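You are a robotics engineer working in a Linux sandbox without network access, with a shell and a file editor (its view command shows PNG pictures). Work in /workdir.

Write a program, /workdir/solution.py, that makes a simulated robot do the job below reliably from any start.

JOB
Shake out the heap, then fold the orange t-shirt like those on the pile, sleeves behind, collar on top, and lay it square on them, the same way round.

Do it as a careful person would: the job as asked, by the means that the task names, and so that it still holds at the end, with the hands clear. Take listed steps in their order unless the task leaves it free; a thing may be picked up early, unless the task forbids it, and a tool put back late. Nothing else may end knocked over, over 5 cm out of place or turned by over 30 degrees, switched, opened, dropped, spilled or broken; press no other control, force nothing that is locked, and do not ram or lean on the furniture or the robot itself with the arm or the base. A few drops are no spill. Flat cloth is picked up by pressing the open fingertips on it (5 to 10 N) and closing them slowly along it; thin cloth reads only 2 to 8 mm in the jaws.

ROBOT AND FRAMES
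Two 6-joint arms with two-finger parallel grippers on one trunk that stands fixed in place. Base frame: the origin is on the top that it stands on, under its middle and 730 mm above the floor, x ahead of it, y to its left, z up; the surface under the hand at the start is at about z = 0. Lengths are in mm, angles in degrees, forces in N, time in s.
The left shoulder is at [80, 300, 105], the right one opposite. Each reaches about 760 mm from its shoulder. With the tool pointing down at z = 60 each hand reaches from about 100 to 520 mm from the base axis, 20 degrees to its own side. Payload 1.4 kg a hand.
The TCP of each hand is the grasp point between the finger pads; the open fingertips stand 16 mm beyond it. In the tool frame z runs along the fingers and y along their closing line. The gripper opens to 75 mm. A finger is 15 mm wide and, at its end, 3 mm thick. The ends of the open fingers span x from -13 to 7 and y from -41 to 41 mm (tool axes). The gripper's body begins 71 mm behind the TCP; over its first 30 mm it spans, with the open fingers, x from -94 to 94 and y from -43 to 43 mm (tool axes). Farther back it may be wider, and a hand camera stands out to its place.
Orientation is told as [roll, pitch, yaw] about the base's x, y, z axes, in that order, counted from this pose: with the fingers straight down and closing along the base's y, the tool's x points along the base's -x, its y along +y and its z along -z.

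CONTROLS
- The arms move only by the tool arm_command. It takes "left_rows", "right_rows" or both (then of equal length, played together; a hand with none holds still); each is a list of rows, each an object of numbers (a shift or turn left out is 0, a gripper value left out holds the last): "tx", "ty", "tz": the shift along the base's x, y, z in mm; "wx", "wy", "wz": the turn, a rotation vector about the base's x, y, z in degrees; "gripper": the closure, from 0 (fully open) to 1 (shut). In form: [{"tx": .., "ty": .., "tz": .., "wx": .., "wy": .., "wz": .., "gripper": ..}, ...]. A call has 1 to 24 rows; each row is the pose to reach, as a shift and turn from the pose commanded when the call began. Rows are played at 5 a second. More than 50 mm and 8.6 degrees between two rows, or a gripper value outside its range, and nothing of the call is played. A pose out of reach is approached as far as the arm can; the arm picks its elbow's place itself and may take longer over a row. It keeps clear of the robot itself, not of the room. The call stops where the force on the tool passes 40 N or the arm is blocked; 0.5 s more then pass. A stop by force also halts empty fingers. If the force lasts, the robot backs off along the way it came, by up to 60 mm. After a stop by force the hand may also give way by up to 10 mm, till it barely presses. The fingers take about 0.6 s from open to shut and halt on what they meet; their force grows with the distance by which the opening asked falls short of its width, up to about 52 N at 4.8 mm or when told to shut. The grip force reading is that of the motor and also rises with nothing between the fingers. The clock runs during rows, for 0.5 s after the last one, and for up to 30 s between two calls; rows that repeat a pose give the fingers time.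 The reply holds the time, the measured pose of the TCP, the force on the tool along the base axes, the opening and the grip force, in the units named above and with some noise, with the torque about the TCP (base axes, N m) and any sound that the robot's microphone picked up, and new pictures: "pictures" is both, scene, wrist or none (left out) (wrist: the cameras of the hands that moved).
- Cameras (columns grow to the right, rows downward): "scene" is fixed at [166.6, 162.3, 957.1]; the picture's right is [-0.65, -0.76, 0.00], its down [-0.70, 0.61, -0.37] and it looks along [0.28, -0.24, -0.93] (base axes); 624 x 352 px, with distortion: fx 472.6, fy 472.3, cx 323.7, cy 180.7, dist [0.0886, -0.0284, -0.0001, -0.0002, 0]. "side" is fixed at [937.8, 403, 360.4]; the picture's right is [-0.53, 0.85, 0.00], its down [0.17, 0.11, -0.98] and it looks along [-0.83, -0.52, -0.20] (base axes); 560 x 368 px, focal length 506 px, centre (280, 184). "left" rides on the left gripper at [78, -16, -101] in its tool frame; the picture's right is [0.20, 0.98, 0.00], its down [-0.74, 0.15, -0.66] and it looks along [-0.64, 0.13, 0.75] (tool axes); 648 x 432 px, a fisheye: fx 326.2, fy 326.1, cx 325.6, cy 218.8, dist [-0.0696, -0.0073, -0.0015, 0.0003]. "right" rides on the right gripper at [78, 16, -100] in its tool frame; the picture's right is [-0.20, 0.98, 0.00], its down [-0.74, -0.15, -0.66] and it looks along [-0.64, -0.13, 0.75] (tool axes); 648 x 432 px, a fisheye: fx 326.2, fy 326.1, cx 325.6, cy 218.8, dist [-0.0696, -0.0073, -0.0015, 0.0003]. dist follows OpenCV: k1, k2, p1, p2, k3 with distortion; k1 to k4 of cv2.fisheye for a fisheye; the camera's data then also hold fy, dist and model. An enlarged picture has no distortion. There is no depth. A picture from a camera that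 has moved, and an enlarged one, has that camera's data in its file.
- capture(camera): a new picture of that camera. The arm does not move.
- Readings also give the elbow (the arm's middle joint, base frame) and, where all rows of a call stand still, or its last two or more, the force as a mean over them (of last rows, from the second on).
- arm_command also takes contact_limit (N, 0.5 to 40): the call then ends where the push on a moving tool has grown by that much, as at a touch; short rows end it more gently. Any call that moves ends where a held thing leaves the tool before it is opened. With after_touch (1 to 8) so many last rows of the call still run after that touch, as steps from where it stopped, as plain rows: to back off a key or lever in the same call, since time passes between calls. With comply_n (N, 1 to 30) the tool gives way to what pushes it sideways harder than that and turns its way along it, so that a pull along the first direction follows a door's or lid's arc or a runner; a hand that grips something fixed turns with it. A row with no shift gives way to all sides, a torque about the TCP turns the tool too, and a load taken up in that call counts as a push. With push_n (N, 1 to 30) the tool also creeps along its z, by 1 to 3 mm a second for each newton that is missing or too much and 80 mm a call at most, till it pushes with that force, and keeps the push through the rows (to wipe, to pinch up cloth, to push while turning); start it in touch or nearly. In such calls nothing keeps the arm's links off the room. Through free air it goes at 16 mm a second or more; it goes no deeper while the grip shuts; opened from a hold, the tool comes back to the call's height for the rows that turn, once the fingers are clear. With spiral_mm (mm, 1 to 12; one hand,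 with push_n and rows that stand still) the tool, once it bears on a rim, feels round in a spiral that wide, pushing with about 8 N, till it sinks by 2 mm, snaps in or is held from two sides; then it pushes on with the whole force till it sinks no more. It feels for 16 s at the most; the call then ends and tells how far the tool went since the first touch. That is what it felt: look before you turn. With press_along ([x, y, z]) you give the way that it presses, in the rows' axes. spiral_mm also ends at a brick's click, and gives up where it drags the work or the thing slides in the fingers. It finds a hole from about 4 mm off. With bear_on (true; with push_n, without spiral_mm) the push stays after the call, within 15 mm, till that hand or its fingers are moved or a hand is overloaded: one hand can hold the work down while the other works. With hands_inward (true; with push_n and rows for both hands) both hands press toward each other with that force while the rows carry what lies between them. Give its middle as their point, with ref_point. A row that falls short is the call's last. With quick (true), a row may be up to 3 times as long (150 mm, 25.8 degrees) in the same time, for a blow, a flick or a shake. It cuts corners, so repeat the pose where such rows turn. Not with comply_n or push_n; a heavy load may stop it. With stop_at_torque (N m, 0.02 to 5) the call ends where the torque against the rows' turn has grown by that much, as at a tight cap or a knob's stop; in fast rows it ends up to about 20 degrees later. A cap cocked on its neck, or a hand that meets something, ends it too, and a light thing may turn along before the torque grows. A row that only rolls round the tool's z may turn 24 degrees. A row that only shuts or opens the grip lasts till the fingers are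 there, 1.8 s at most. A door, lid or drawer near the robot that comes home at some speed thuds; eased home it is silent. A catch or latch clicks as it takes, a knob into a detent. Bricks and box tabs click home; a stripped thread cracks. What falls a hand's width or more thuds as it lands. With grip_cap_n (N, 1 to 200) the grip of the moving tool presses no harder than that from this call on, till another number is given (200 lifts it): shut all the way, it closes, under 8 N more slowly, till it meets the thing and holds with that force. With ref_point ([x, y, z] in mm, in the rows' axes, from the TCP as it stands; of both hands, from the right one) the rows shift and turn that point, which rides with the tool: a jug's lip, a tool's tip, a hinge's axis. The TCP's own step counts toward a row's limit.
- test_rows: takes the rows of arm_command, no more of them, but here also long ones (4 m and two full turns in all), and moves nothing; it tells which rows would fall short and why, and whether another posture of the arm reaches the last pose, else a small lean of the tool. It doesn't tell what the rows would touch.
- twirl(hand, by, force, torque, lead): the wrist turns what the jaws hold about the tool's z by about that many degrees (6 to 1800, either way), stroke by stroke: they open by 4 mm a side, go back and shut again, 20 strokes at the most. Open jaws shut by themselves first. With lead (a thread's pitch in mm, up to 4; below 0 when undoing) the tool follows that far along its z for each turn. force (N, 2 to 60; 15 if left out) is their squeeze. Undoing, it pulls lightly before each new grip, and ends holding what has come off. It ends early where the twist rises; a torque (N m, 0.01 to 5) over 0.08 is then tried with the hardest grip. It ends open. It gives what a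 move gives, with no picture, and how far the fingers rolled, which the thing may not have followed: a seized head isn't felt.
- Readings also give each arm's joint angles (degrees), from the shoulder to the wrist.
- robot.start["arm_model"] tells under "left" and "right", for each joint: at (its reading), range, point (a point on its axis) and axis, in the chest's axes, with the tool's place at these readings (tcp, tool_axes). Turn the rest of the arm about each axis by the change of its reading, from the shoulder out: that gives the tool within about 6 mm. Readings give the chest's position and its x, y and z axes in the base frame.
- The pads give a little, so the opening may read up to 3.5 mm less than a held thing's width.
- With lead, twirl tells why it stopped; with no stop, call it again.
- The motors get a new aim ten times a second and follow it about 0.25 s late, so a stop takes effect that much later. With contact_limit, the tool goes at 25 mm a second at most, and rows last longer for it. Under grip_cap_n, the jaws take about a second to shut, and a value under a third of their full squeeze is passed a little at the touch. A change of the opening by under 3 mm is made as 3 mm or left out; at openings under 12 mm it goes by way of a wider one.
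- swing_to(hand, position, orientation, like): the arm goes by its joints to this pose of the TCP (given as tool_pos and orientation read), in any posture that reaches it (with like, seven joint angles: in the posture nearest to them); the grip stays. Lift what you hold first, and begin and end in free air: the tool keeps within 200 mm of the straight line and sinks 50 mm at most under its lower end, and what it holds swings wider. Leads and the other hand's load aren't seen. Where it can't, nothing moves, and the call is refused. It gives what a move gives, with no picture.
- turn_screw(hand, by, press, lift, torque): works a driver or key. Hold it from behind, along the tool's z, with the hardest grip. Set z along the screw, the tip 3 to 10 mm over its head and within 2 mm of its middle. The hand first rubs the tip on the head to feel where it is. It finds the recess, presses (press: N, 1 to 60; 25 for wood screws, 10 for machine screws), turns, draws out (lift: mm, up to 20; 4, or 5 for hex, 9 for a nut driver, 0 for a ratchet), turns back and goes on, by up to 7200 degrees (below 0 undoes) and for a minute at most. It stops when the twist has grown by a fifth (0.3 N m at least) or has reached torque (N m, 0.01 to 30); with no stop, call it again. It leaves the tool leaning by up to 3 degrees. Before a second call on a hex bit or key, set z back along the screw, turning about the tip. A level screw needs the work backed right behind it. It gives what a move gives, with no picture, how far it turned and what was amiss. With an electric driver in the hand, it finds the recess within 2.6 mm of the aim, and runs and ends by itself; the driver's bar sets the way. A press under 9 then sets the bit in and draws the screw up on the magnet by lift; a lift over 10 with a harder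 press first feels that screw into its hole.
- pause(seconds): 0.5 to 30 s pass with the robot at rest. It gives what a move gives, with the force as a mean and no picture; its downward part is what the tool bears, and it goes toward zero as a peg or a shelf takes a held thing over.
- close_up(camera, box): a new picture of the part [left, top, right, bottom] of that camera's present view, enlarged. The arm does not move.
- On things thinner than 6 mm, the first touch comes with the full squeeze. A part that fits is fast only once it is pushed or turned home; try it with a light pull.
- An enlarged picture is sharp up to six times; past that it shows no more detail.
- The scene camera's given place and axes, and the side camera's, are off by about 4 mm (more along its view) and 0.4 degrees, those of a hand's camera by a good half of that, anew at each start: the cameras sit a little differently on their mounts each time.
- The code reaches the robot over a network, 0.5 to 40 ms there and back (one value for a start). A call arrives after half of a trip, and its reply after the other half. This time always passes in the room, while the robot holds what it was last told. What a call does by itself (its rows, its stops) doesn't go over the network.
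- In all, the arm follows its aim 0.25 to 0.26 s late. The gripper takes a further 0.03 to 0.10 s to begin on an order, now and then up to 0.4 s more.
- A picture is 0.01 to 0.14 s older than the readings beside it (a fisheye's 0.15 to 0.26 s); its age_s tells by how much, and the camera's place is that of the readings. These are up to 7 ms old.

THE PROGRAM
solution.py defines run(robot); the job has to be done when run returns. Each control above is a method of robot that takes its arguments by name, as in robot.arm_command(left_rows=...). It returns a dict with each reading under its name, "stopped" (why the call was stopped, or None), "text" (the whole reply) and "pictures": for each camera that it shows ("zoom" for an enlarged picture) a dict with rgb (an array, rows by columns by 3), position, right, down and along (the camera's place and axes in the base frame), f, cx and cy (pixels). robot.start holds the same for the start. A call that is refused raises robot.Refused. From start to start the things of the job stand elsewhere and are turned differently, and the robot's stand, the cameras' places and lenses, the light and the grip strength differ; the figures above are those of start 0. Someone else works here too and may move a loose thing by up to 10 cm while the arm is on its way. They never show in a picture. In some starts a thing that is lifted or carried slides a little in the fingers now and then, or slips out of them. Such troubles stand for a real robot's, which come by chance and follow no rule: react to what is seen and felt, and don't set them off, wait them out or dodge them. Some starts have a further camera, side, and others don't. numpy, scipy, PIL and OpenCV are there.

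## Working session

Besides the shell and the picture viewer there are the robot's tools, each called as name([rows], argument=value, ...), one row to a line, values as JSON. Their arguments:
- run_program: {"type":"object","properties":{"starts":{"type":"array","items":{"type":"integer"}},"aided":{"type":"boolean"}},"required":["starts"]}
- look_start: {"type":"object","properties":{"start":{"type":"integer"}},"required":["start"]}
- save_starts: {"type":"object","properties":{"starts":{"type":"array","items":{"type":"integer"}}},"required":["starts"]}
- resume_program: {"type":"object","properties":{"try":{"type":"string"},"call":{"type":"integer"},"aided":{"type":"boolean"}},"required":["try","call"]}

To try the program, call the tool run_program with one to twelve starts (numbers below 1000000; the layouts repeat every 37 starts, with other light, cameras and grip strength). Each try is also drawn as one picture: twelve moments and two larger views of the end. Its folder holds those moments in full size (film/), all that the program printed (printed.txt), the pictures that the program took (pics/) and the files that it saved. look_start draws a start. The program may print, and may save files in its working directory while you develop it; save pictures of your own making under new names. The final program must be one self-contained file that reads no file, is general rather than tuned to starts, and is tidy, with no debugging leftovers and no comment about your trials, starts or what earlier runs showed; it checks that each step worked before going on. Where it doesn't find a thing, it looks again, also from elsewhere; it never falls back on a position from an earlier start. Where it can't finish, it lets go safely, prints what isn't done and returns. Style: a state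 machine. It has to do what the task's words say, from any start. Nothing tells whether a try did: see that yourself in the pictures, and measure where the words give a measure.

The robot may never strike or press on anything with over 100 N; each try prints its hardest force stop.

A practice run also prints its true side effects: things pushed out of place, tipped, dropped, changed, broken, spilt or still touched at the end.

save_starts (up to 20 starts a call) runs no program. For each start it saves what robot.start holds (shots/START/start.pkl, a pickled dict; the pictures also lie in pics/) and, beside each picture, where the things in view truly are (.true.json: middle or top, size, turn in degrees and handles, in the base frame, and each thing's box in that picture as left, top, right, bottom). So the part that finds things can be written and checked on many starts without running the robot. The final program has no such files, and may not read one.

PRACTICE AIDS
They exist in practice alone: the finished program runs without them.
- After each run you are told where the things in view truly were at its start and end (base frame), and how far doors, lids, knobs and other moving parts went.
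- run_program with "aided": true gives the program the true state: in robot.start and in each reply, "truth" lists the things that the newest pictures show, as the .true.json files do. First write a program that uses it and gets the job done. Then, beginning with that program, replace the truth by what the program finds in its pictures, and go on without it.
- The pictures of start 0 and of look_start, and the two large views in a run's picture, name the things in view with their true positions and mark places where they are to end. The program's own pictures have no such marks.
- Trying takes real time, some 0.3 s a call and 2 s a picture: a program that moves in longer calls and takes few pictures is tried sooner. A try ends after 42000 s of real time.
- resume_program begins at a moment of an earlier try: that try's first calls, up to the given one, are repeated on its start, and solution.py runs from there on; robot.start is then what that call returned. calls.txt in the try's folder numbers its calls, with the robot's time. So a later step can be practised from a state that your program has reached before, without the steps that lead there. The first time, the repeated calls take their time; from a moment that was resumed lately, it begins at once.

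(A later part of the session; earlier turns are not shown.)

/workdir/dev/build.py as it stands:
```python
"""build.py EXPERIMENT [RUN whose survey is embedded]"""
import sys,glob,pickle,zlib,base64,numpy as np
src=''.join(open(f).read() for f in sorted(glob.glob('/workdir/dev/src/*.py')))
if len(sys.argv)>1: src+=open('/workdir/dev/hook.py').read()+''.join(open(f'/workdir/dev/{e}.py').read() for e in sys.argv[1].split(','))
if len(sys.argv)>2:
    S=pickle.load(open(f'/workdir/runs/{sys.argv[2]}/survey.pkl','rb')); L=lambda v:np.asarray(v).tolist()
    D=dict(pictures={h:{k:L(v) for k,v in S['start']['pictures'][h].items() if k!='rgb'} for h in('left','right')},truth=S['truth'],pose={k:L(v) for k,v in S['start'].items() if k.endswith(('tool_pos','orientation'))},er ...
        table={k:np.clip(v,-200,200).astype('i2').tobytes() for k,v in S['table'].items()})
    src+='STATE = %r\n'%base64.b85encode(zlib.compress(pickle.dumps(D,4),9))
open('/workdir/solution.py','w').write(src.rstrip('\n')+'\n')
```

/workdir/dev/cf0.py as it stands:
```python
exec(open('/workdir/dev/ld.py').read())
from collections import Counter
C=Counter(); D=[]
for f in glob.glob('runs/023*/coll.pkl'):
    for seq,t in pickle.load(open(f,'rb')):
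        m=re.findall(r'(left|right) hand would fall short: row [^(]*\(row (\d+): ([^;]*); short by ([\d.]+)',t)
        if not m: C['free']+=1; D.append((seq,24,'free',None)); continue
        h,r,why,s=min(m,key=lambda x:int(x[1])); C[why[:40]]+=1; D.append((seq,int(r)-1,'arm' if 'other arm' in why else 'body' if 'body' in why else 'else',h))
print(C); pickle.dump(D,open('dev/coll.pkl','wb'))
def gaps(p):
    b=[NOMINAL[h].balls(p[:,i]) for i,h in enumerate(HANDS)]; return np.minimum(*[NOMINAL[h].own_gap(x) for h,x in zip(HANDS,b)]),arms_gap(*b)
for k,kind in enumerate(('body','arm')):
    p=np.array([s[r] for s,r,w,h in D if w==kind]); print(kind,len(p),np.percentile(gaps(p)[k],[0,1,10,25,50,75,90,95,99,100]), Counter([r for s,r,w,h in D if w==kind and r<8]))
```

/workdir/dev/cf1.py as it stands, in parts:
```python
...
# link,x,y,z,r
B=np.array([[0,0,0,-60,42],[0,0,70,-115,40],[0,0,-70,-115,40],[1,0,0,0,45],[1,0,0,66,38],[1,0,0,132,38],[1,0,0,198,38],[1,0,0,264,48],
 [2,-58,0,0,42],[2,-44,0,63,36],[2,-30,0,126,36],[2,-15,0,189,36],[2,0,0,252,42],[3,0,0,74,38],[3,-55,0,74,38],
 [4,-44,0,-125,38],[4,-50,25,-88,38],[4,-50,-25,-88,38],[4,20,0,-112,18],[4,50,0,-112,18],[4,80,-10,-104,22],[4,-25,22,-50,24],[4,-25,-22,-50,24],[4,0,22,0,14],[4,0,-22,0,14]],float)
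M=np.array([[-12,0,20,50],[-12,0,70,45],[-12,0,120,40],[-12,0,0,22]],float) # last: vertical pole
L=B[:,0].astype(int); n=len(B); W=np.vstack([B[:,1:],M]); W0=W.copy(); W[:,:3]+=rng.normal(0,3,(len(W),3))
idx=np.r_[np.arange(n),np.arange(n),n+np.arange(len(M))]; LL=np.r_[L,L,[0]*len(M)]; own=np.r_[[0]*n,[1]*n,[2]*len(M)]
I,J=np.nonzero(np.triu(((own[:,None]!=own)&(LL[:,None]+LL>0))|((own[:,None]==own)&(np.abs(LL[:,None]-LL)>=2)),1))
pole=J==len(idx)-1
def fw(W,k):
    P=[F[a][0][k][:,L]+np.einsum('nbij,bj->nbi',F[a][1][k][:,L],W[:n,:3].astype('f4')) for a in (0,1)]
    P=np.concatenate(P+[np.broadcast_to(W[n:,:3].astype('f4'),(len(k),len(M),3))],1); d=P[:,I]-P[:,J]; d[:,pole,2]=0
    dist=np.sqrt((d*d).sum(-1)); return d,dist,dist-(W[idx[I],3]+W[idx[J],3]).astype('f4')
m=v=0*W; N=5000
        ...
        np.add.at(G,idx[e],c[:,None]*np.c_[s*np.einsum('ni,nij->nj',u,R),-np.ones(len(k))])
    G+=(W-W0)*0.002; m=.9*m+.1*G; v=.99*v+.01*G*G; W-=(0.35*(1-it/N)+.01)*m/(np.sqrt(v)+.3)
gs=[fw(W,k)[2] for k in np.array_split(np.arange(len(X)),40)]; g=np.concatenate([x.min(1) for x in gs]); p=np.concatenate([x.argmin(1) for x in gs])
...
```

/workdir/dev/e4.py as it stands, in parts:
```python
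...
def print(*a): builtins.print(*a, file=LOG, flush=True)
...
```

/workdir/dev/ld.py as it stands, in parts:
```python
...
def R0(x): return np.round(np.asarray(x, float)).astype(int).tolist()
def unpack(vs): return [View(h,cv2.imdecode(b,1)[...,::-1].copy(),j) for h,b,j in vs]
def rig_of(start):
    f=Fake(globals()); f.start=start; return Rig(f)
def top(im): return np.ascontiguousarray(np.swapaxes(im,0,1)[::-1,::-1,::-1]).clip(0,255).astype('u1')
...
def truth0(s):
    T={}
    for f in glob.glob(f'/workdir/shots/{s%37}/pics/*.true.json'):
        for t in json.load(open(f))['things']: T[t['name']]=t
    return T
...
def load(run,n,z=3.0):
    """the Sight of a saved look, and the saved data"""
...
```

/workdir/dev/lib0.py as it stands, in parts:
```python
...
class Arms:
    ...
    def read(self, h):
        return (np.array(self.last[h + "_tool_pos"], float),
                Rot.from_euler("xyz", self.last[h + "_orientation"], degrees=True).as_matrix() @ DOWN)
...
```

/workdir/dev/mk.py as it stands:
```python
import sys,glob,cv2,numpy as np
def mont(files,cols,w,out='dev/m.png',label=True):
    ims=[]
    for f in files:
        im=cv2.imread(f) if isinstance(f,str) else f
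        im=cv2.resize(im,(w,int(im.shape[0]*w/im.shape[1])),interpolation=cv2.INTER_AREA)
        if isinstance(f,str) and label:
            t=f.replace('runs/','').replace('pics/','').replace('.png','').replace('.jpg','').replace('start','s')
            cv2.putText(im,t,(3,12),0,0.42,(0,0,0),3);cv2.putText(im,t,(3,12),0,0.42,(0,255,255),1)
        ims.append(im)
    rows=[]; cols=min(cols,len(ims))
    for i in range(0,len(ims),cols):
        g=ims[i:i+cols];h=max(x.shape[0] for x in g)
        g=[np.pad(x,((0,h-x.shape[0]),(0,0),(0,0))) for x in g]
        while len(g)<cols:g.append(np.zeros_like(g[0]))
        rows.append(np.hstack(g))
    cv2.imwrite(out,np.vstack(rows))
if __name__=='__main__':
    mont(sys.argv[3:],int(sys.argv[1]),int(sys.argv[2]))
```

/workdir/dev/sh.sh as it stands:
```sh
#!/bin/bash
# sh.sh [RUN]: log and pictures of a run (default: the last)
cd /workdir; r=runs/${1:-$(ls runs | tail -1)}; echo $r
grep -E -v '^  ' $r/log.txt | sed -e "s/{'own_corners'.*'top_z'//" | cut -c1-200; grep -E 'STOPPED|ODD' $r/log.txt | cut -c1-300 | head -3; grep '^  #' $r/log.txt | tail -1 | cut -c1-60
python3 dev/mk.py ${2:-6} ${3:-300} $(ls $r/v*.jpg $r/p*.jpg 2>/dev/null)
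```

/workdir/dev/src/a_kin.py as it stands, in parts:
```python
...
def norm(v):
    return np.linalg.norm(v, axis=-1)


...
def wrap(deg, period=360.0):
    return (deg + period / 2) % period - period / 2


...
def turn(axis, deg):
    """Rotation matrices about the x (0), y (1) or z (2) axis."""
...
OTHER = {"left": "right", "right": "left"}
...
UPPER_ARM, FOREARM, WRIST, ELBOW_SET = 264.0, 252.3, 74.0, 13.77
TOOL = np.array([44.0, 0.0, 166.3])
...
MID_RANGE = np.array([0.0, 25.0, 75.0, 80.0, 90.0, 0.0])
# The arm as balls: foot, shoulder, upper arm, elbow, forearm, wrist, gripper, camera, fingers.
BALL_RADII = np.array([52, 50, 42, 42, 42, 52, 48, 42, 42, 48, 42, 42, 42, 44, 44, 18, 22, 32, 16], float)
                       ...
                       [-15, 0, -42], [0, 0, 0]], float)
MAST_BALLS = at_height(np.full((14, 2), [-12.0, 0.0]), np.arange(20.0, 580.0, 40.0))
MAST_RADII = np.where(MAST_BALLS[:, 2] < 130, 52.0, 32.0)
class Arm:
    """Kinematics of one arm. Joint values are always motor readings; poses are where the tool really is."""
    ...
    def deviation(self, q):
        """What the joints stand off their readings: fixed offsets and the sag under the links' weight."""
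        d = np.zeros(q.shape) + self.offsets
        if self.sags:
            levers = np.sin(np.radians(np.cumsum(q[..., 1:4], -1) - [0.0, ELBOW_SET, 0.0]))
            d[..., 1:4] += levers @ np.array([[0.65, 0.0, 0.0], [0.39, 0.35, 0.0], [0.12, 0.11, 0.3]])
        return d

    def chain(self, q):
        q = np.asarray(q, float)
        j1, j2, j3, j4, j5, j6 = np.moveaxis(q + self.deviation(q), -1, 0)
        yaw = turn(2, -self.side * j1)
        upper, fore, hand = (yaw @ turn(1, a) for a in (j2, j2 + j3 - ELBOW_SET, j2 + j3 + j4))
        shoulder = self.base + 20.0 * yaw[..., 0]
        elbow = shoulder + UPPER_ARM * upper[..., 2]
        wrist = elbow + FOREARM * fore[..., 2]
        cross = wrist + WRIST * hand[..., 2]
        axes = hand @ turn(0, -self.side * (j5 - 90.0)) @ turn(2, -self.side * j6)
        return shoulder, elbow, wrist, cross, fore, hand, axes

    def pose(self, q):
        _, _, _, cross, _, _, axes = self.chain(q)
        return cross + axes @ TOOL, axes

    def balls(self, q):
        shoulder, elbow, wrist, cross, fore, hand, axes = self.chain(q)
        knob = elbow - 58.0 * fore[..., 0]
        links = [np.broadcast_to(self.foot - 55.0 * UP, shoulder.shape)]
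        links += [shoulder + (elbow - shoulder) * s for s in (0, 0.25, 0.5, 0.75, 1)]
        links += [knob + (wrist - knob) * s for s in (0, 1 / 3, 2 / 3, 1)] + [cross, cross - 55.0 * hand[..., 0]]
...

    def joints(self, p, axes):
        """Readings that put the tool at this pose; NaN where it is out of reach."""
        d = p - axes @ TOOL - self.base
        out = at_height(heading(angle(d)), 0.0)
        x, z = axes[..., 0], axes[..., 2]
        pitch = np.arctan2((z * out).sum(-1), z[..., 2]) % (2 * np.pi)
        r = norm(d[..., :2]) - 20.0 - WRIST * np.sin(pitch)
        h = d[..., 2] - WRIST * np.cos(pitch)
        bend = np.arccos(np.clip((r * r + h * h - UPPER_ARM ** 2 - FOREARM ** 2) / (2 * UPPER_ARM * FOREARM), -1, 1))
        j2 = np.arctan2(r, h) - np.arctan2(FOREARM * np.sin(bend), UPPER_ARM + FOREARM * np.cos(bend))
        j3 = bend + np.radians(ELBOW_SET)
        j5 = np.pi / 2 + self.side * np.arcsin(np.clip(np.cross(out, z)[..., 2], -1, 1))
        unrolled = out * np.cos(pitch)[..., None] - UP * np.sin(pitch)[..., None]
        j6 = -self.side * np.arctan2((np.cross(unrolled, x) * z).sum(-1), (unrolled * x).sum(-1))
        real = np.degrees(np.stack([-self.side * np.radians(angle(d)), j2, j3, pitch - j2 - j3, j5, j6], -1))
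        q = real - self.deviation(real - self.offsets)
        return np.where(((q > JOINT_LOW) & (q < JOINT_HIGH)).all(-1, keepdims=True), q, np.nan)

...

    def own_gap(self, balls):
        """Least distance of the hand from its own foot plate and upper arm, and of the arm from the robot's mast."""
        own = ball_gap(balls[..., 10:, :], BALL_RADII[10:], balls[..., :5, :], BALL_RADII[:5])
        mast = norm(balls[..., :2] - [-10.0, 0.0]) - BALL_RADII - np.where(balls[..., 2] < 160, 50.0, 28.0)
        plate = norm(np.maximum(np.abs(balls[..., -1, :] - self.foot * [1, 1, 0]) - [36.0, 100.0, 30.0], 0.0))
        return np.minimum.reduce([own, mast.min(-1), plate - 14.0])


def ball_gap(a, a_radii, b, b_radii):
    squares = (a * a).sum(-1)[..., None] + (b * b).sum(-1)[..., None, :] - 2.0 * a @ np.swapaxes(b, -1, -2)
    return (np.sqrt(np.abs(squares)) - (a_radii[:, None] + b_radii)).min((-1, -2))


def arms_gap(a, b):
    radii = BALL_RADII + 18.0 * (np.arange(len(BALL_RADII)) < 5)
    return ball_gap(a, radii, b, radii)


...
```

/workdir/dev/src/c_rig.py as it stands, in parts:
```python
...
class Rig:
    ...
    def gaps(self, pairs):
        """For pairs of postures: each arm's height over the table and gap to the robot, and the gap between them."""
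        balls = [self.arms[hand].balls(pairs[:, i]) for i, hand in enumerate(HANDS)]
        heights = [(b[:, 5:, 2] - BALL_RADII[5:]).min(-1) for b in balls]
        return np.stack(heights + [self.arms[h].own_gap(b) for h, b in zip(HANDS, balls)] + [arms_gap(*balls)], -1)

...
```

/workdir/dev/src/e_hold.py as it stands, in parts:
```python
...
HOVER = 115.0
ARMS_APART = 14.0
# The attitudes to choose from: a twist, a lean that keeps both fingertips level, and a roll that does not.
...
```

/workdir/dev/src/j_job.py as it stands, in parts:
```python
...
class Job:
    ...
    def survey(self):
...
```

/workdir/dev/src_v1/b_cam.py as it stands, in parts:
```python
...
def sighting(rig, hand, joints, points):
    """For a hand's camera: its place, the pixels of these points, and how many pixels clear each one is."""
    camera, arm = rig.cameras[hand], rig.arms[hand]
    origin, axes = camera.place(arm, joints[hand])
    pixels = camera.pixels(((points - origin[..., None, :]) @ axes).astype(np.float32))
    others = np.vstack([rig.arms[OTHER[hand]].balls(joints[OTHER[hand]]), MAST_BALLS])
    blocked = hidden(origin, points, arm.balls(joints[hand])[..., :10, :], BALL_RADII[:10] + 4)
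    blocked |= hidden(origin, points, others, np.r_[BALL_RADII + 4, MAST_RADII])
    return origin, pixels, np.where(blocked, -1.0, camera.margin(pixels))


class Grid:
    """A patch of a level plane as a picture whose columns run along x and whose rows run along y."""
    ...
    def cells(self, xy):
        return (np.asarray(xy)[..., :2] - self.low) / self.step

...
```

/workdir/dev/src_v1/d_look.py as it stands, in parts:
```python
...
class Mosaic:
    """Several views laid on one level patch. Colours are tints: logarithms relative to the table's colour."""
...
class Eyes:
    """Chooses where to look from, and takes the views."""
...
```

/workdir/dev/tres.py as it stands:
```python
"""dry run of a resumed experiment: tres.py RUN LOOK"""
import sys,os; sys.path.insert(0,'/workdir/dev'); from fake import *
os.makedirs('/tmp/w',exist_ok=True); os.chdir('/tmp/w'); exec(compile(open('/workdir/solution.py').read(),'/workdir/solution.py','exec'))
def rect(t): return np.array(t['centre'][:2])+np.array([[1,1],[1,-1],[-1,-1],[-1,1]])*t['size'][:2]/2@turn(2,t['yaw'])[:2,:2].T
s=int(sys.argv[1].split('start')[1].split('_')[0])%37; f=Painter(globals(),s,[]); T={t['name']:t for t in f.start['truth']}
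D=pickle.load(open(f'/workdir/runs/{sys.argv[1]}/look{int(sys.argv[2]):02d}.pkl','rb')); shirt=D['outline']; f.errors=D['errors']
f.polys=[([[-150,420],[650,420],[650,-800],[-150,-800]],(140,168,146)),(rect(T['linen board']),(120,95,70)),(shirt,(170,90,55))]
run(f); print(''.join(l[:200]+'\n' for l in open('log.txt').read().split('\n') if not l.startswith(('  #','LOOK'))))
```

```bash
cd /workdir; sed -i 's/(np.abs(LL\[:,None\]-LL)>=2))/(np.minimum(LL[:,None],LL)<=1)\&(np.maximum(LL[:,None],LL)>=3))/' dev/cf1.py; time python3 dev/cf1.py 0
```

```text
fail [-15.8  -7.   -1.6   4.1  11.8  19.   40.8] free [-63.7 -31.5 -18.2  -8.8  -0.4   3.2]
0 [3, 3, -44, 48] 64
0 [0, 72, -65, 40] 458
0 [2, -75, -67, 41] 673
1 [-9, -2, -2, 55] 1510
1 [-1, 3, 39, 48] 1279
1 [-2, -2, 100, 38] 336
1 [0, 5, 188, 45] 26
1 [-6, -9, 260, 47] 17
2 [-55, -1, 4, 36] 0
2 [-45, -4, 38, 69] 193
2 [-46, -10, 129, 26] 81
2 [-14, 12, 198, 47] 342
2 [1, -3, 255, 45] 548
3 [-1, 4, 77, 33] 131
3 [-70, 2, 69, 36] 1097
4 [-52, -10, -135, 21] 49
4 [-82, 38, -57, 12] 365
4 [-86, -39, -59, 11] 713
4 [17, 10, -118, -2] 6
4 [42, 5, -106, -4] 12
4 [86, -19, -110, 13] 2822
4 [1, 40, -50, 8] 322
4 [-3, -43, -56, 10] 497
4 [-3, 25, 5, 9] 624
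4 [-5, -24, 5, 10] 812
M [-2, 0, 28, 55] 536
M [-4, 0, 78, 37] 301
M [-32, 0, 147, 34] 112
M [-49, 2, 0, 15] 30
[[-40, 25, 75, 80, 90, 0], [89, 31, 97, 41, 134, -96]] 41 2 16 0 1
[[-40, 25, 75, 80, 90, 0], [87, 20, 117, -11, 99, -97]] 33 2 17 0 1
[[-40, 25, 75, 80, 90, 0], [-127, -40, 133, 75, 107, 51]] 31 3 21 1 1
[[76, -8, 132, 50, 107, -106], [66, 33, 42, 54, 60, -39]] 31 11 22 0 1
[[85, 41, 83, 51, 140, -98], [-40, 25, 75, 80, 90, 0]] 28 14 3 0 1
[[81, 45, 105, -26, 109, -109], [-40, 25, 75, 80, 90, 0]] 26 16 2 0 1
[[-40, 25, 75, 80, 90, 0], [89, 27, 98, 40, 94, -91]] 26 17 25 1 2
[[11, 32, 98, -2, 48, -86], [45, 60, 42, 66, 75, 12]] 26 16 14 0 1
[[37, -13, 122, 61, 80, 75], [49, 42, 48, 77, 68, -112]] 26 14 16 0 1
[[-40, 25, 75, 80, 90, 0], [91, 36, 82, 60, 97, -90]] 25 2 16 0 1
real	0m28.178s
user	0m28.180s
sys	0m0.196s
```

```bash
cd /workdir; python3 - <<'EOF'
s=open('dev/cf1.py').read()
a=s.index('B=np.array(');b=s.index('L=B[:,0]')
s=s[:a]+'''B=np.array([[0,0,0,-50,45],[0,0,75,-85,40],[0,0,-75,-85,40],[1,-9,0,0,55],[1,0,0,45,46],[1,0,0,100,38],[1,0,0,155,38],[1,0,0,210,38],[1,0,0,264,48],
 [2,-58,0,0,42],[2,-48,0,63,36],[2,-34,0,126,36],[2,-15,0,189,40],[2,0,0,252,45],[3,0,0,74,34],[3,-70,0,70,36],[3,-60,0,25,30],
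 [4,-44,0,-125,28],[4,-82,38,-58,12],[4,-82,-38,-58,12],[4,-44,0,-70,30],[4,40,-10,-118,8],[4,86,-19,-110,13],[4,86,-19,-100,10],[4,0,40,-55,9],[4,0,-40,-55,9],[4,-3,24,5,9],[4,-3,-24,5,9]],float)
M=np.array([[-2,0,28,55],[-4,0,78,37],[-30,0,140,34],[-40,0,0,18]],float) # last: vertical pole
'''+s[b:]
s=s.replace("return d,dist,dist-(W[idx[I],3]+W[idx[J],3])","return d,dist,dist-(W[idx[I],3]+W[idx[J],3]+MG[cat])").replace("pole=J==","MG=np.zeros(3); cat=np.where(own[I]==own[J],0,np.where(np.minimum(LL[I],LL[J])==0,1,2)); pole=J==")
s=s.replace("    G+=(W-W0)","    MG[1:]+=0.05*(1.02-it/N)*np.bincount(cat[p],c,3)[1:].clip(-5,5)\n    G+=(W-W0)").replace("N=5000","N=12000").replace("cnt=np","print(MG); cnt=np")
open('dev/cf1.py','w').write(s)
EOF
time python3 dev/cf1.py 0
```

```text
fail [-15.7  -7.2  -1.7   4.   13.   18.3  38.9] free [-49.4 -27.4 -15.4  -6.9  -0.4   3.1]
[ 0.   1.6 -9.6]
0 [4, 5, -25, 53] 204
0 [0, 73, -66, 34] 432
0 [3, -74, -67, 36] 667
1 [-14, -2, -1, 55] 1407
1 [-5, 1, 38, 46] 1277
1 [-6, -3, 96, 36] 303
1 [-2, 1, 149, 43] 40
1 [8, 0, 215, 42] 18
1 [-3, -14, 262, 48] 21
2 [-51, -59, 39, 39] 81
2 [-81, 19, 49, 39] 71
2 [-37, -3, 120, 40] 134
2 [-15, 13, 202, 51] 345
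2 [0, -4, 254, 49] 531
3 [-7, 5, 73, 41] 183
3 [-83, -10, 85, 23] 577
3 [-82, 4, 45, 26] 477
4 [-79, -29, -112, 10] 43
4 [-84, 40, -56, 16] 375
4 [-86, -41, -54, 14] 686
4 [-42, 4, -79, 9] 0
4 [42, -12, -119, 12] 56
4 [91, -20, -112, 15] 2199
4 [84, -22, -98, 12] 601
4 [2, 43, -50, 11] 324
4 [-1, -45, -56, 13] 466
4 [-4, 25, 6, 15] 616
4 [-4, -24, 4, 15] 842
M [-3, 0, 26, 49] 550
M [-3, 0, 78, 29] 286
M [-35, 1, 145, 30] 117
M [-60, 3, 0, 12] 27
[[-40, 25, 75, 80, 90, 0], [89, 31, 97, 41, 134, -96]] 39 2 18 0 1
[[76, -8, 132, 50, 107, -106], [66, 33, 42, 54, 60, -39]] 32 12 25 0 1
[[-40, 25, 75, 80, 90, 0], [87, 20, 117, -11, 99, -97]] 31 2 19 0 1
[[-40, 25, 75, 80, 90, 0], [-127, -40, 133, 75, 107, 51]] 31 3 24 1 1
[[33, 50, 81, 41, 119, -19], [26, 51, 80, -10, 68, 19]] 28 15 25 0 1
[[-40, 25, 75, 80, 90, 0], [89, 27, 98, 40, 94, -91]] 26 19 28 1 2
[[-40, 25, 75, 80, 90, 0], [91, 36, 82, 60, 97, -90]] 25 2 18 0 1
[[85, 41, 83, 51, 140, -98], [-40, 25, 75, 80, 90, 0]] 25 15 3 0 1
[[81, 45, 105, -26, 109, -109], [-40, 25, 75, 80, 90, 0]] 24 18 2 0 1
[[-40, 25, 75, 80, 90, 0], [83, -16, 107, 64, 69, 53]] 23 27 31 1 2
real	1m19.292s
user	1m19.264s
sys	0m0.196s
```

```bash
cd /workdir; cp -r dev/src dev/src_v2; python3 - <<'EOF'
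import re
p='dev/src/a_kin.py'; s=open(p).read()
a=s.index('# The arm as balls');b=s.index('MAST_BALLS =')
s=s[:a]+'''# The arm as balls (x, y, z, radius) on its foot, upper arm, forearm, wrist and gripper.
LINK_BALLS = [np.array(balls, float) for balls in (
    [[0, 74, -66, 36], [0, -74, -66, 36], [0, 0, -32, 52]],
    [[-12, 0, 0, 55], [-4, 0, 42, 46], [0, 0, 100, 38], [0, 0, 155, 40], [0, 0, 210, 40], [0, 0, 264, 48]],
    [[-58, 0, 0, 46], [-55, 0, 60, 46], [-35, 0, 125, 40], [-15, 0, 195, 46], [0, 0, 252, 46]],
    [[-5, 0, 74, 40], [-78, 0, 82, 27], [-78, 0, 45, 27]],
    [[-44, 0, -125, 36], [-44, 0, -75, 32], [-85, 41, -55, 14], [-85, -41, -55, 14], [0, 44, -53, 12],
     [0, -44, -53, 12], [42, -12, -119, 14], [87, -20, -107, 18], [-4, 24, 4, 14], [-4, -24, 4, 14]])]
BALL_RADII = np.vstack(LINK_BALLS)[:, 3]
UP_TO_ELBOW, FROM_ELBOW, LONG_LINKS, FROM_WRIST = slice(8), slice(8, None), slice(2, 14), slice(14, None)
WRIST_AND_PALM = slice(13, -2)
'''+s[b:]
a=s.index('    def chain(');b=s.index('    def joints(')
s=s[:a]+'''    def chain(self, q):
        """The place and the axes of the upper arm, the forearm, the wrist and the tool."""
        q = np.asarray(q, float)
        j1, j2, j3, j4, j5, j6 = np.moveaxis(q + self.deviation(q), -1, 0)
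        yaw = turn(2, -self.side * j1)
        upper, fore, hand = (yaw @ turn(1, a) for a in (j2, j2 + j3 - ELBOW_SET, j2 + j3 + j4))
        shoulder = self.base + 20.0 * yaw[..., 0]
        elbow = shoulder + UPPER_ARM * upper[..., 2]
        wrist = elbow + FOREARM * fore[..., 2]
        axes = hand @ turn(0, -self.side * (j5 - 90.0)) @ turn(2, -self.side * j6)
        return (shoulder, upper), (elbow, fore), (wrist, hand), (wrist + WRIST * hand[..., 2] + axes @ TOOL, axes)

    def pose(self, q):
        return self.chain(q)[-1]

    def balls(self, q):
        links = (self.foot + np.zeros(np.shape(q)[:-1] + (3,)), np.eye(3)), *self.chain(q)
        return np.concatenate([place[..., None, :] + balls[:, :3] * [1.0, self.side, 1.0] @ np.swapaxes(axes, -1, -2)
                               for (place, axes), balls in zip(links, LINK_BALLS)], -2)

'''+s[b:]
a=s.index('    def own_gap(');b=s.index('def ball_gap')
s=s[:a]+'''
def own_gap(balls):
    """Least distance of a hand from its own foot and upper arm, and of the arm from the robot's mast."""
    own = ball_gap(balls[..., FROM_WRIST, :], BALL_RADII[FROM_WRIST], balls[..., UP_TO_ELBOW, :], BALL_RADII[UP_TO_ELBOW])
    mast = norm(balls[..., :2] - [-6.0, 0.0]) - BALL_RADII - np.where(balls[..., 2] < 100, 52.0, 30.0)
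    return np.minimum(own, mast.min(-1))


'''+s[b:]
s=s.replace('''    radii = BALL_RADII + 18.0 * (np.arange(len(BALL_RADII)) < 5)
    return ball_gap(a, radii, b, radii)''','''    return ball_gap(a, BALL_RADII, b, BALL_RADII)''')
open(p,'w').write(s)
import glob
for p in glob.glob('dev/src/[b-z]*.py'):
    s=open(p).read()
    s=re.sub(r'(self\.arms\[h\]|self\.arm|arm)\.own_gap','own_gap',s)
    s=s.replace('[:, 5:, 2] - BALL_RADII[5:]','[:, FROM_ELBOW, 2] - BALL_RADII[FROM_ELBOW]').replace('[..., :10, :], BALL_RADII[:10] + 4','[..., LONG_LINKS, :], BALL_RADII[LONG_LINKS] + 4').replace('9:17','WRIST_AND_PALM')
    s=s.replace('balls(joints[OTHER[hand]]), MAST_BALLS]','balls(joints[OTHER[hand]])[2:], MAST_BALLS]').replace('np.r_[BALL_RADII + 4, MAST_RADII]','np.r_[np.maximum(BALL_RADII[2:] + 4, 28), MAST_RADII]')
    s=s.replace('np.minimum(over.min(-1), own_gap(balls) - 22.0)','np.minimum(over.min(-1) - 5.0, own_gap(balls) - 20.0)').replace('ARMS_APART = 14.0','ARMS_APART = 16.0')
    open(p,'w').write(s)
EOF
sed -i 's/NOMINAL\[h\].own_gap/own_gap/' dev/cf0.py; cat >> dev/cf0.py <<'EOF'
p=np.array([s[r-1] for s,r,w,h in D if r>7]); print('free',np.percentile(np.minimum(*gaps(p)),[1,5,10,25,50]))
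EOF
python3 dev/cf0.py; grep '^  #' runs/021_start31/log.txt | tail -2 | cut -c1-400; cat dev/survey.txt | head -40 | cut -c1-200
```

```text
Counter({'free': 5386, "the arm would meet the robot's body": 5137, 'the arm would meet the other arm': 1881, 'joint 4 at its end (1 is at the shoulder': 372, 'joint 6 at its end (1 is at the shoulder': 266, "the arm can't take that pose from this p": 81, 'the arm is stretched': 26, 'joint 4, 6 at its end (1 is at the shoul': 3, 'joint 3 at its end (1 is at the shoulder': 3, 'joint 1 at its end (1 is at the shoulder': 2, 'joint 3, 6 at its end (1 is at the shoul': 1})
body 5137 [-41.  -32.4 -17.4  -8.3  -4.8  -1.8   1.7   6.1  37.1  91.3] Counter({6: 20, 7: 5, 5: 3})
arm 1881 [-26.6 -20.3 -13.6  -9.3  -4.7   0.2   5.9  11.9  29.3  92.1] Counter({6: 14, 7: 7, 5: 3})
free [-38.1 -30.  -24.5 -15.   -3.4]
  #6 t=367.9 (+1.7, 5 rows, real 8) l [174, 503, 341] F[0, 0, 1] w0.0 r [425, -163, 259] F[-1, -2, -1] w0.0  
  #8 t=373.7 (+5.8, 24 rows, real 25) l [124, -114, 23] F[0, 2, 4] w45.4 r [182, -245, 21] F[-1, 0, 5] w45.4  ODD ["left hand out of reach, approached as far as the arm can: row 23 (row 23: the arm would meet the robot's body; short by 17.0 mm and 3.0 degrees)"]
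[[-111, -41, 99, 76, 100, 109], [-47, -30, 97, 80, 21, 108], [-25, -41, 131, 71, 23, 80], [26, 13, 105, -2, 24, 107], [44, 4, 102, -14, 24, 104], [58, 13, 76, 80, 84, 93], [42, -4, 107, 78, 34, 73], [
```

```bash
cd /workdir; cat >> dev/cf0.py <<'EOF'
p=np.array([s[r] for s,r,w,h in D if r>7 and w in('arm','body')]); print('fail',np.percentile(np.minimum(*gaps(p)),[50,90,95,99,99.8]))
EOF
python3 dev/cf0.py | tail -1; python3 dev/build.py trace,gl,g2 019_start31; python3 dev/tres.py 019_start31 8 | tail -12
```

```text
fail [-5.   1.8  4.7 12.4 23.8]
BODY [159, -182] 18 len 392 k 2.9 [89, 90, 92, 95, 97, 102, 103] [89, 97, 100, 99, 97, 93, 95]
PINCH [('l', (-15, -20, 0), (-15, -20, 15), 5.1), ('r', (30, 30, 0), (30, 10, 15), 6.4)]
WIDTHS [5, 5]
PACKET Frame(origin=array([ 160.7, -177.2]), bearing=18.358814733110815) [402, -103, 101]
PINCH [('l', (-15, -20, -15), (-15, 0, 15), 5.7), ('r', (45, 20, 0), (45, 0, 45), 12.0)]
WIDTHS [5, 5]
OVERHANG far,left,near,right [-33, -345, 182, 374] corners [[-61, -474], [-65, -411], [-68, -333], [12, -454]] neck [-65, -400]
```

resume_program(try="019_start31", call=194, aided=true)

```text
start 31: the program ran to its end; ended at 443 s after 46 calls; force stops 0; side effects: none; picture: runs/024_start31/film.png
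truly, at the start (base frame, mm): orange t-shirt middle [390.0, -182.0, 32.0], its own corners (two of the hem, then the upper outer ends) [[380.0, -226.0, 2.0], [375.0, -163.0, 1.0], [370.0, -85.0, 1.0], [453.0, -205.0, 1.0]], the middle of its top edge [374.0, -152.0, 51.0], 20% lying open; folded blue t-shirt middle [430.0, 248.0, 39.0], turned 91.0 degrees; folded white t-shirt middle [431.0, 258.0, 18.0], turned 88.0 degrees; linen board middle [431.0, 253.0, 4.0], turned 89.0 degrees; small wash basket middle [139.0, -550.0, 33.0], turned 103.0 degrees
truly, at the end (base frame, mm): orange t-shirt middle [477.0, 246.0, 56.0], its own corners (two of the hem, then the upper outer ends) [[477.0, 131.0, 8.0], [419.0, 327.0, 54.0], [381.0, 285.0, 68.0], [451.0, 252.0, 55.0]], the middle of its top edge [329.0, 218.0, 51.0], 36% lying open; folded blue t-shirt middle [430.0, 248.0, 39.0], turned 91.0 degrees; linen board middle [431.0, 253.0, 4.0], turned 89.0 degrees; small wash basket middle [139.0, -550.0, 33.0], turned 103.0 degrees
```

```bash
cd /workdir; dev/sh.sh "" 5 380
```

```text
runs/024_start31
BODY [155, -183] 18 len 400 k 4.0 [89, 92, 95, 97, 99, 102, 102] [90, 99, 104, 102, 100, 96, 96]
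LOOK 0 0 #7   call 7 area 78044 : 45, 'lies_open': 0.55}
PINCH [('l', (-15, -20, 0), (-15, -20, 15), 5.3), ('r', (30, 30, 0), (30, 10, 15), 7.0)]
WIDTHS [3.5, 4.3]
PACKET Frame(origin=array([ 322.2, -127.4]), bearing=18.34001831680693) [234, -110, 107]
LOOK 1 1 #22   call 22 area 41532 : 54, 'lies_open': 0.32}
PINCH [('l', (0, -30, 0), (0, -10, 15), 6.0), ('r', (30, 10, 0), (30, 0, 45), 8.9)]
WIDTHS [5.9, 5.4]
OVERHANG far,left,near,right [22, 15, 1, 23] corners [[44, -119], [-10, 78], [-49, 37], [20, 3]] neck [-103, -29]
LOOK 2 2 #44   call 44 area 47100 : 90, 'lies_open': 0.36}
  #43 t=443.1 (+2.3, 9 rows, real 706) l [556, 310, 280] F[0
```

View /workdir/dev/m.png

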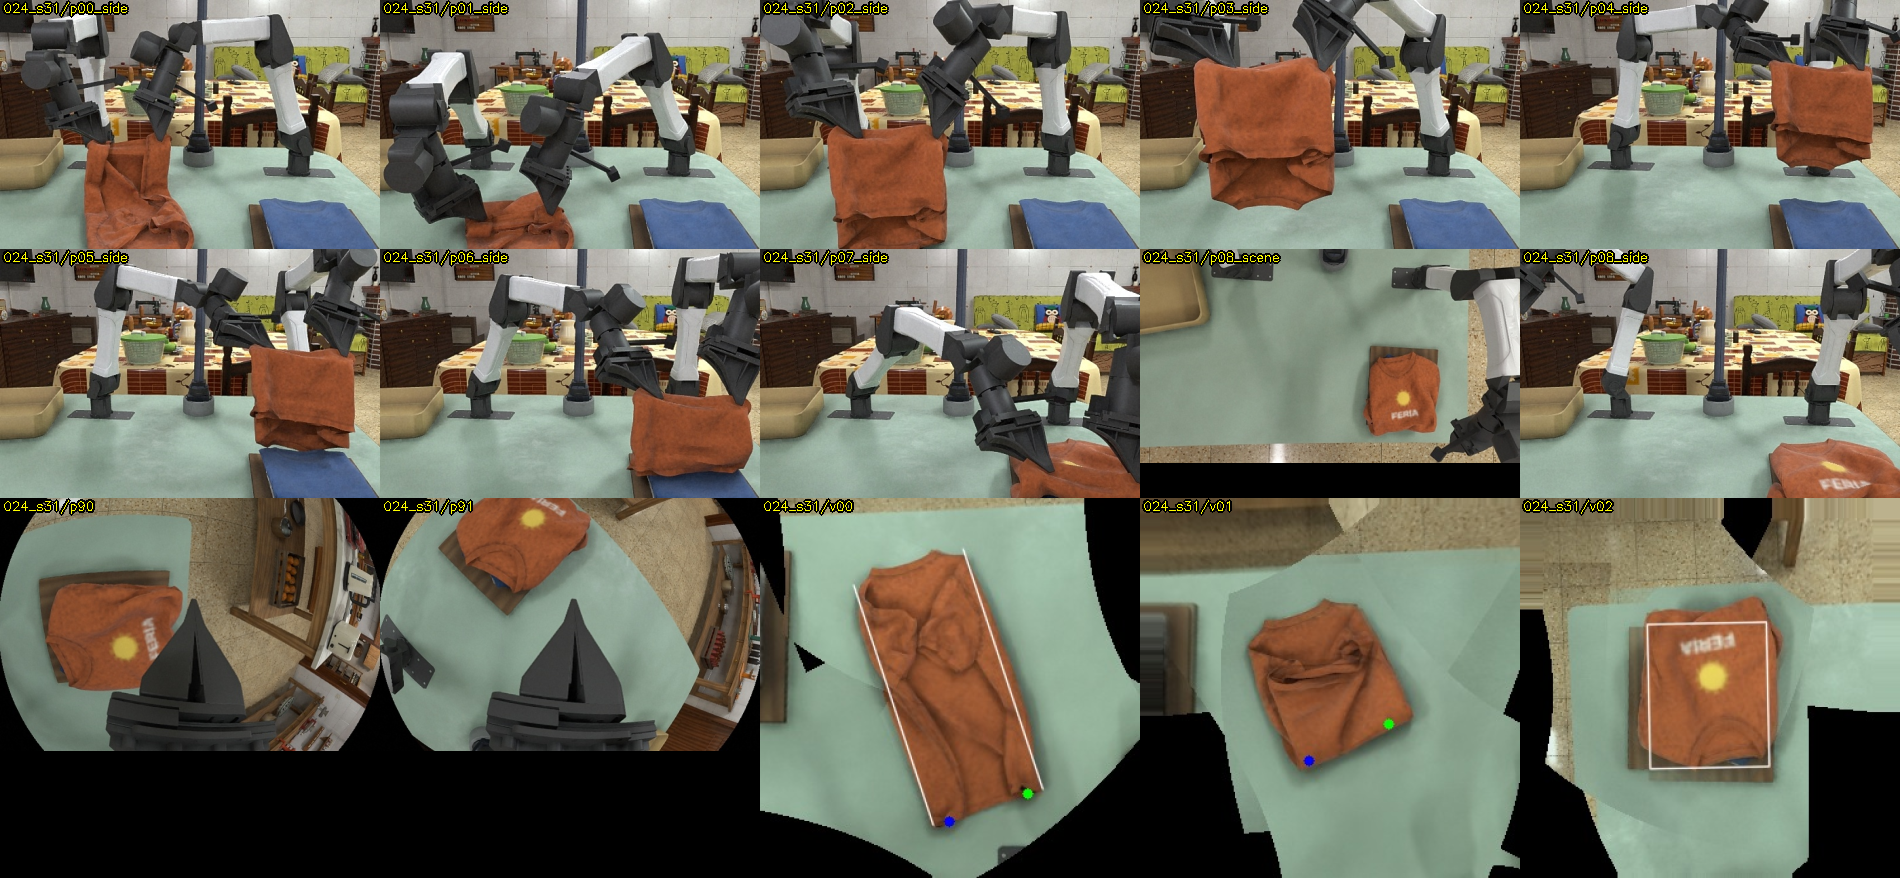

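View /workdir/runs/024_start31/film.png

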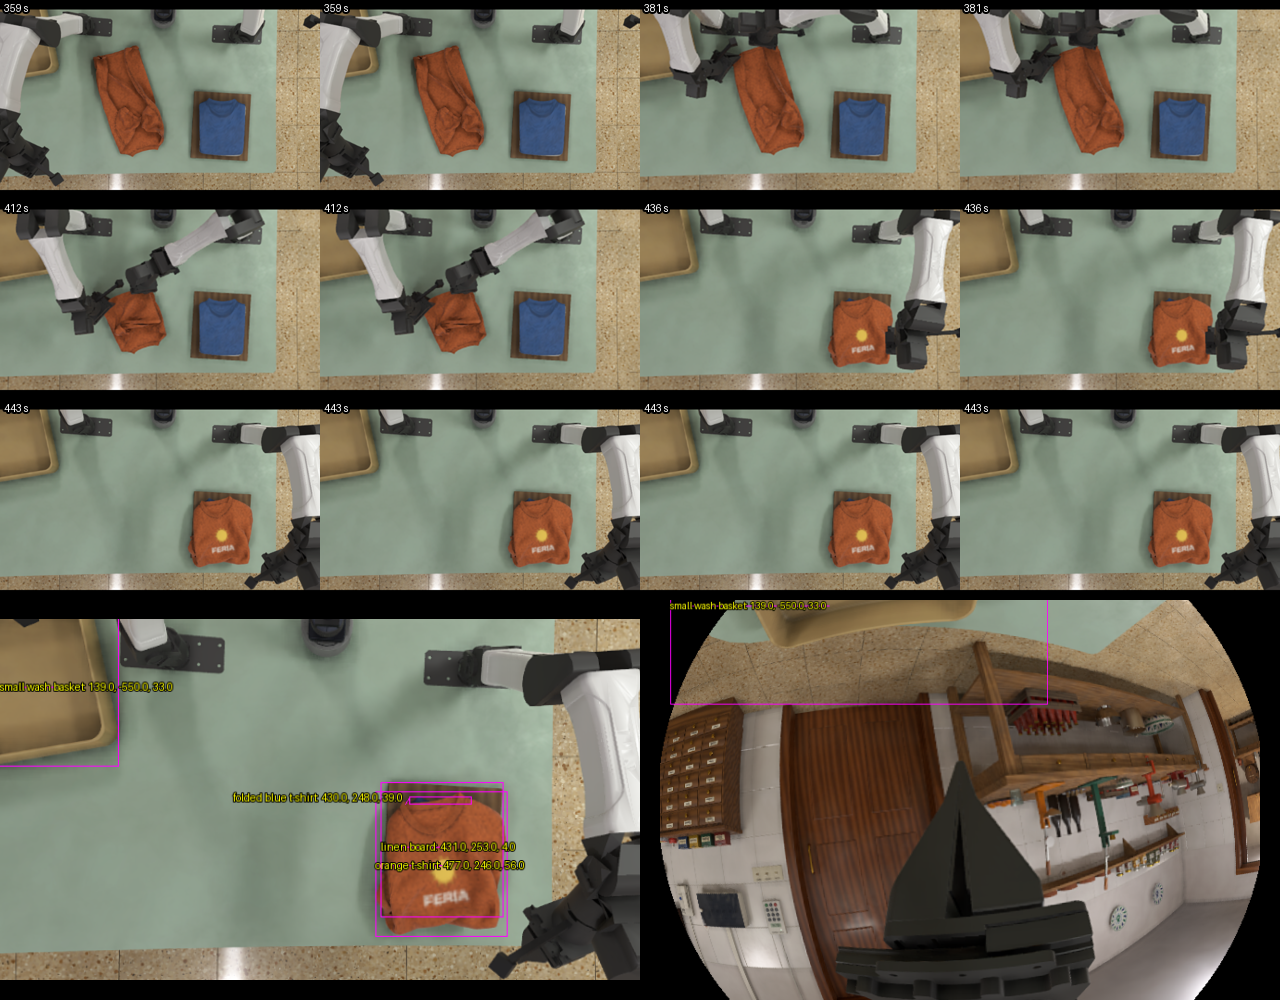

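```bash
cd /workdir; python3 - <<'EOF'
import cv2,sys; sys.path.insert(0,'dev'); from mk import mont
r='runs/024_start31/'
f=lambda n,x,y,w:cv2.resize(cv2.imread(r+n)[y:y+w,x:x+w],(520,520),interpolation=cv2.INTER_CUBIC)
mont([f('v00.jpg',130,60,480),f('v01.jpg',130,130,340),f('p03_side.jpg',50,60,280)],3,520)
EOF
```

```text
(no output)
```

View /workdir/dev/m.png

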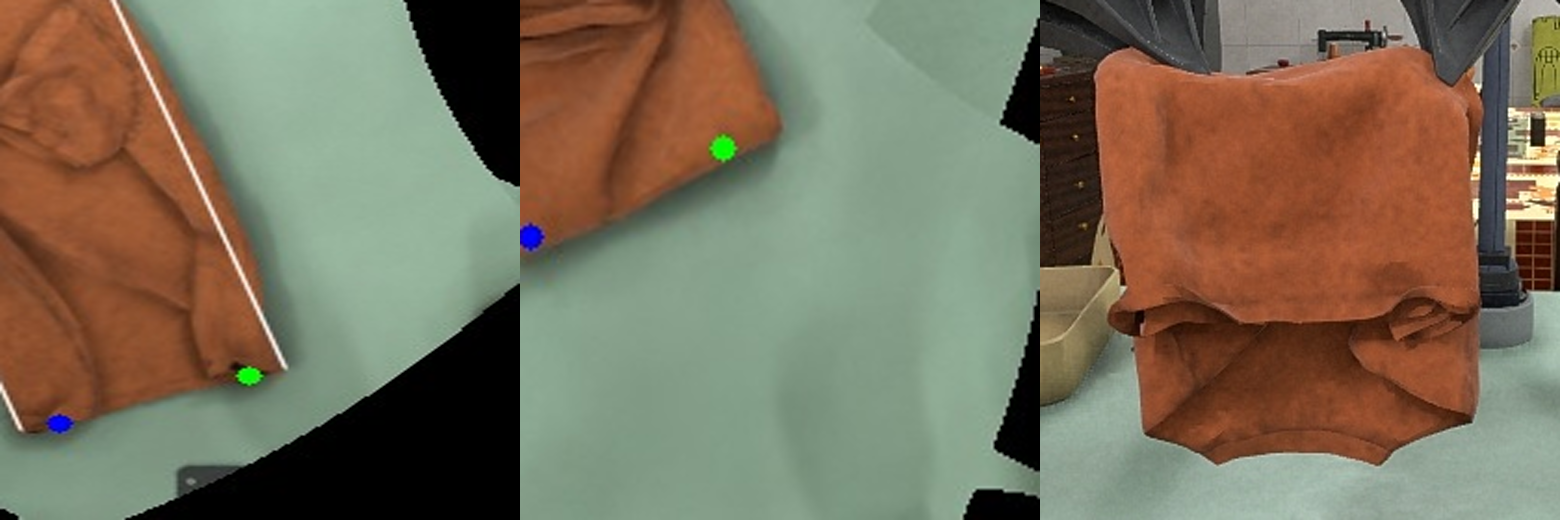

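```bash
cd /workdir; cat > dev/t3.py <<'EOF'
exec(open('/workdir/dev/ld.py').read())
ims=[]
for s in (4,25,6):
    S=pickle.load(open(f'runs/010_start{s}/survey.pkl','rb')); rig=rig_of(S['start']); rig.arms={h:Arm(h,e) for h,e in S['errors'].items()}
    eyes=Eyes.__new__(Eyes); eyes.rig=rig; eyes.table_colour=S['colour']; g=Grid([[-700,-950],[800,750]],0,3.); m=Mosaic(eyes,unpack(S['views']),g,0.)
    im=(np.exp(m.tint)*[140,168,146]*m.seen[...,None]).clip(0,255).astype('u1')
    for x in range(-600,800,200):
        for y in range(-800,800,200): cv2.circle(im,tuple(R0(g.cells([x,y]))),2,(255,255,255) if x or y else (255,0,0),-1)
    ims.append(top(im))
mont(ims,3,620)
for s in range(37):
    T=truth0(s); b=T.get('folded blue t-shirt'); k=T.get('small wash basket'); o=T.get('orange t-shirt'); print(s,b and R0(b['centre'][:2]+[wrap(b['yaw']-90)]),o and R0(o['centre'][:2]),k and R0(k['centre'][:2]),end=' | ' if s%2==0 else '\n')
EOF
python3 dev/t3.py; which gcc g++ cc; python3 -c "import numba" 
```

```text
0 [431, 169, 18] [396, -240] [172, -657] | 1 [438, 166, 8] [347, -263] None
2 [410, 173, 20] [344, -222] [99, -576] | 3 [471, 174, -25] [431, -262] [138, -620]
4 None [255, 156] [625, -77] | 5 [483, 217, 10] [389, -195] [118, -566]
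6 [125, -533, 172] [189, -123] [439, 245] | 7 [372, 154, 0] [300, -231] None
8 [421, 155, 8] [335, -212] None | 9 [343, 277, 0] [333, -190] [63, -572]
10 [520, 101, 3] [420, -312] None | 11 [400, 144, -2] [298, -248] None
12 [388, 208, 28] [347, -195] [109, -578] | 13 [473, 203, -24] [435, -253] [151, -614]
14 [412, 163, 20] [361, -230] [176, -648] | 15 [393, 203, 2] [311, -211] None
16 [345, 210, -10] [306, -208] None | 17 [200, -555, 179] [201, -147] [420, 282]
18 [334, 204, 9] [285, -219] None | 19 [460, 240, -4] [412, -164] [143, -575]
20 [402, 173, 6] [339, -226] [88, -587] | 21 [442, 193, 7] [412, -255] [178, -675]
22 [405, 89, -31] [323, -270] None | 23 [387, 140, 9] [329, -284] None
24 [461, 231, 12] [389, -177] [70, -555] | 25 None [205, 390] [635, 477]
26 [388, 196, 6] [310, -177] [114, -587] | 27 [391, 245, -15] [367, -192] [107, -565]
28 [370, 227, -13] [335, -182] [77, -582] | 29 [454, 267, -7] [394, -160] [113, -562]
30 None [202, 360] [621, 464] | 31 [430, 248, 1] [390, -182] [139, -550]
32 None [226, 146] [344, -269] | 33 [515, 145, -13] [443, -292] None
34 [476, 175, -14] [376, -196] [134, -557] | 35 [326, 158, 24] [310, -265] None
36 [456, 201, 2] [403, -211] [164, -628] | which: no gcc in (/usr/local/sbin:/usr/local/bin:/usr/sbin:/usr/bin:/sbin:/bin)
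which: no g++ in (/usr/local/sbin:/usr/local/bin:/usr/sbin:/usr/bin:/sbin:/bin)
which: no cc in (/usr/local/sbin:/usr/local/bin:/usr/sbin:/usr/bin:/sbin:/bin)
Traceback (most recent call last):
  File "<string>", line 1, in <module>
    import numba
ModuleNotFoundError: No module named 'numba'
```

View /workdir/dev/m.png

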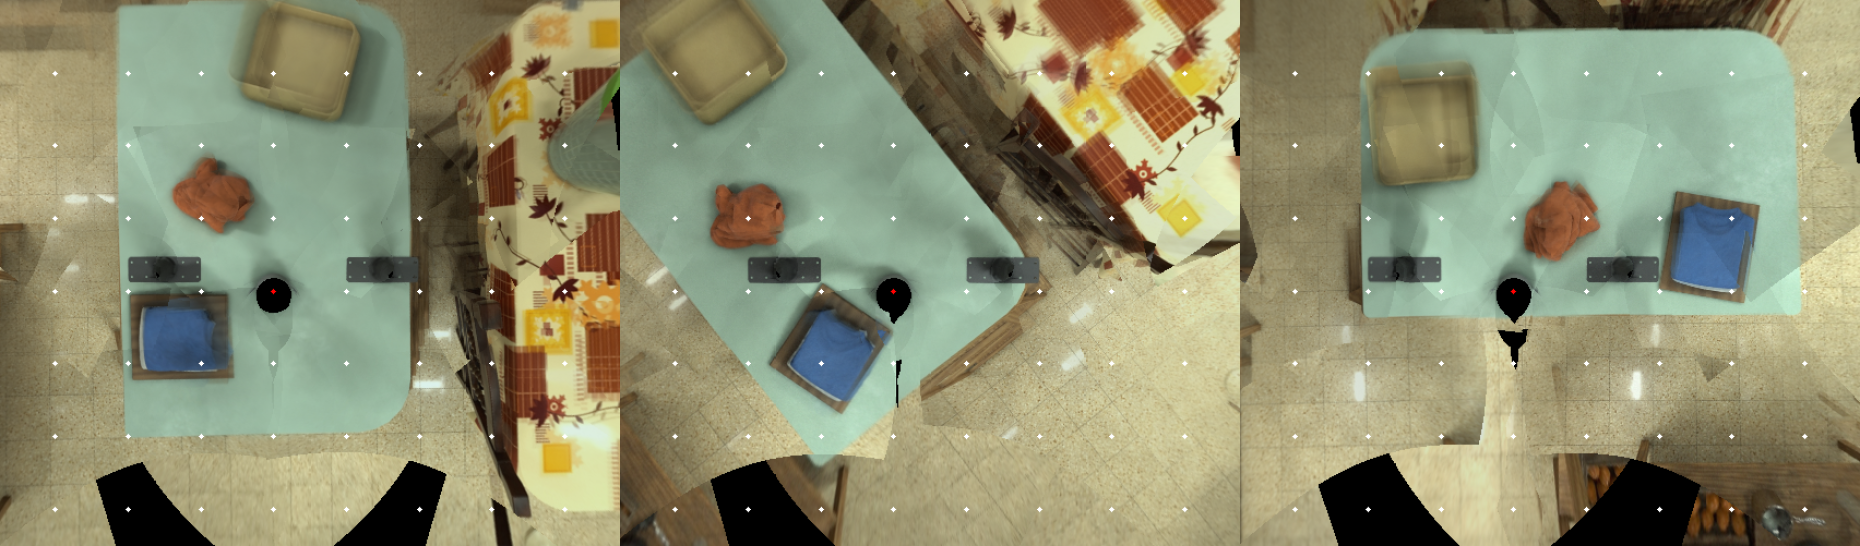

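```bash
cd /workdir; python3 dev/mk.py 6 310 runs/019_start31/v0[3-8].jpg $(grep -l . /dev/null; for s in 3 12 33; do grep 'LOOK.*fold_sides' runs/019_start$s/log.txt | head -6 | awk -v s=$s '{printf "runs/019_start%s/v%02d.jpg ", s,$2}'; done)
```

```text
(no output)
```

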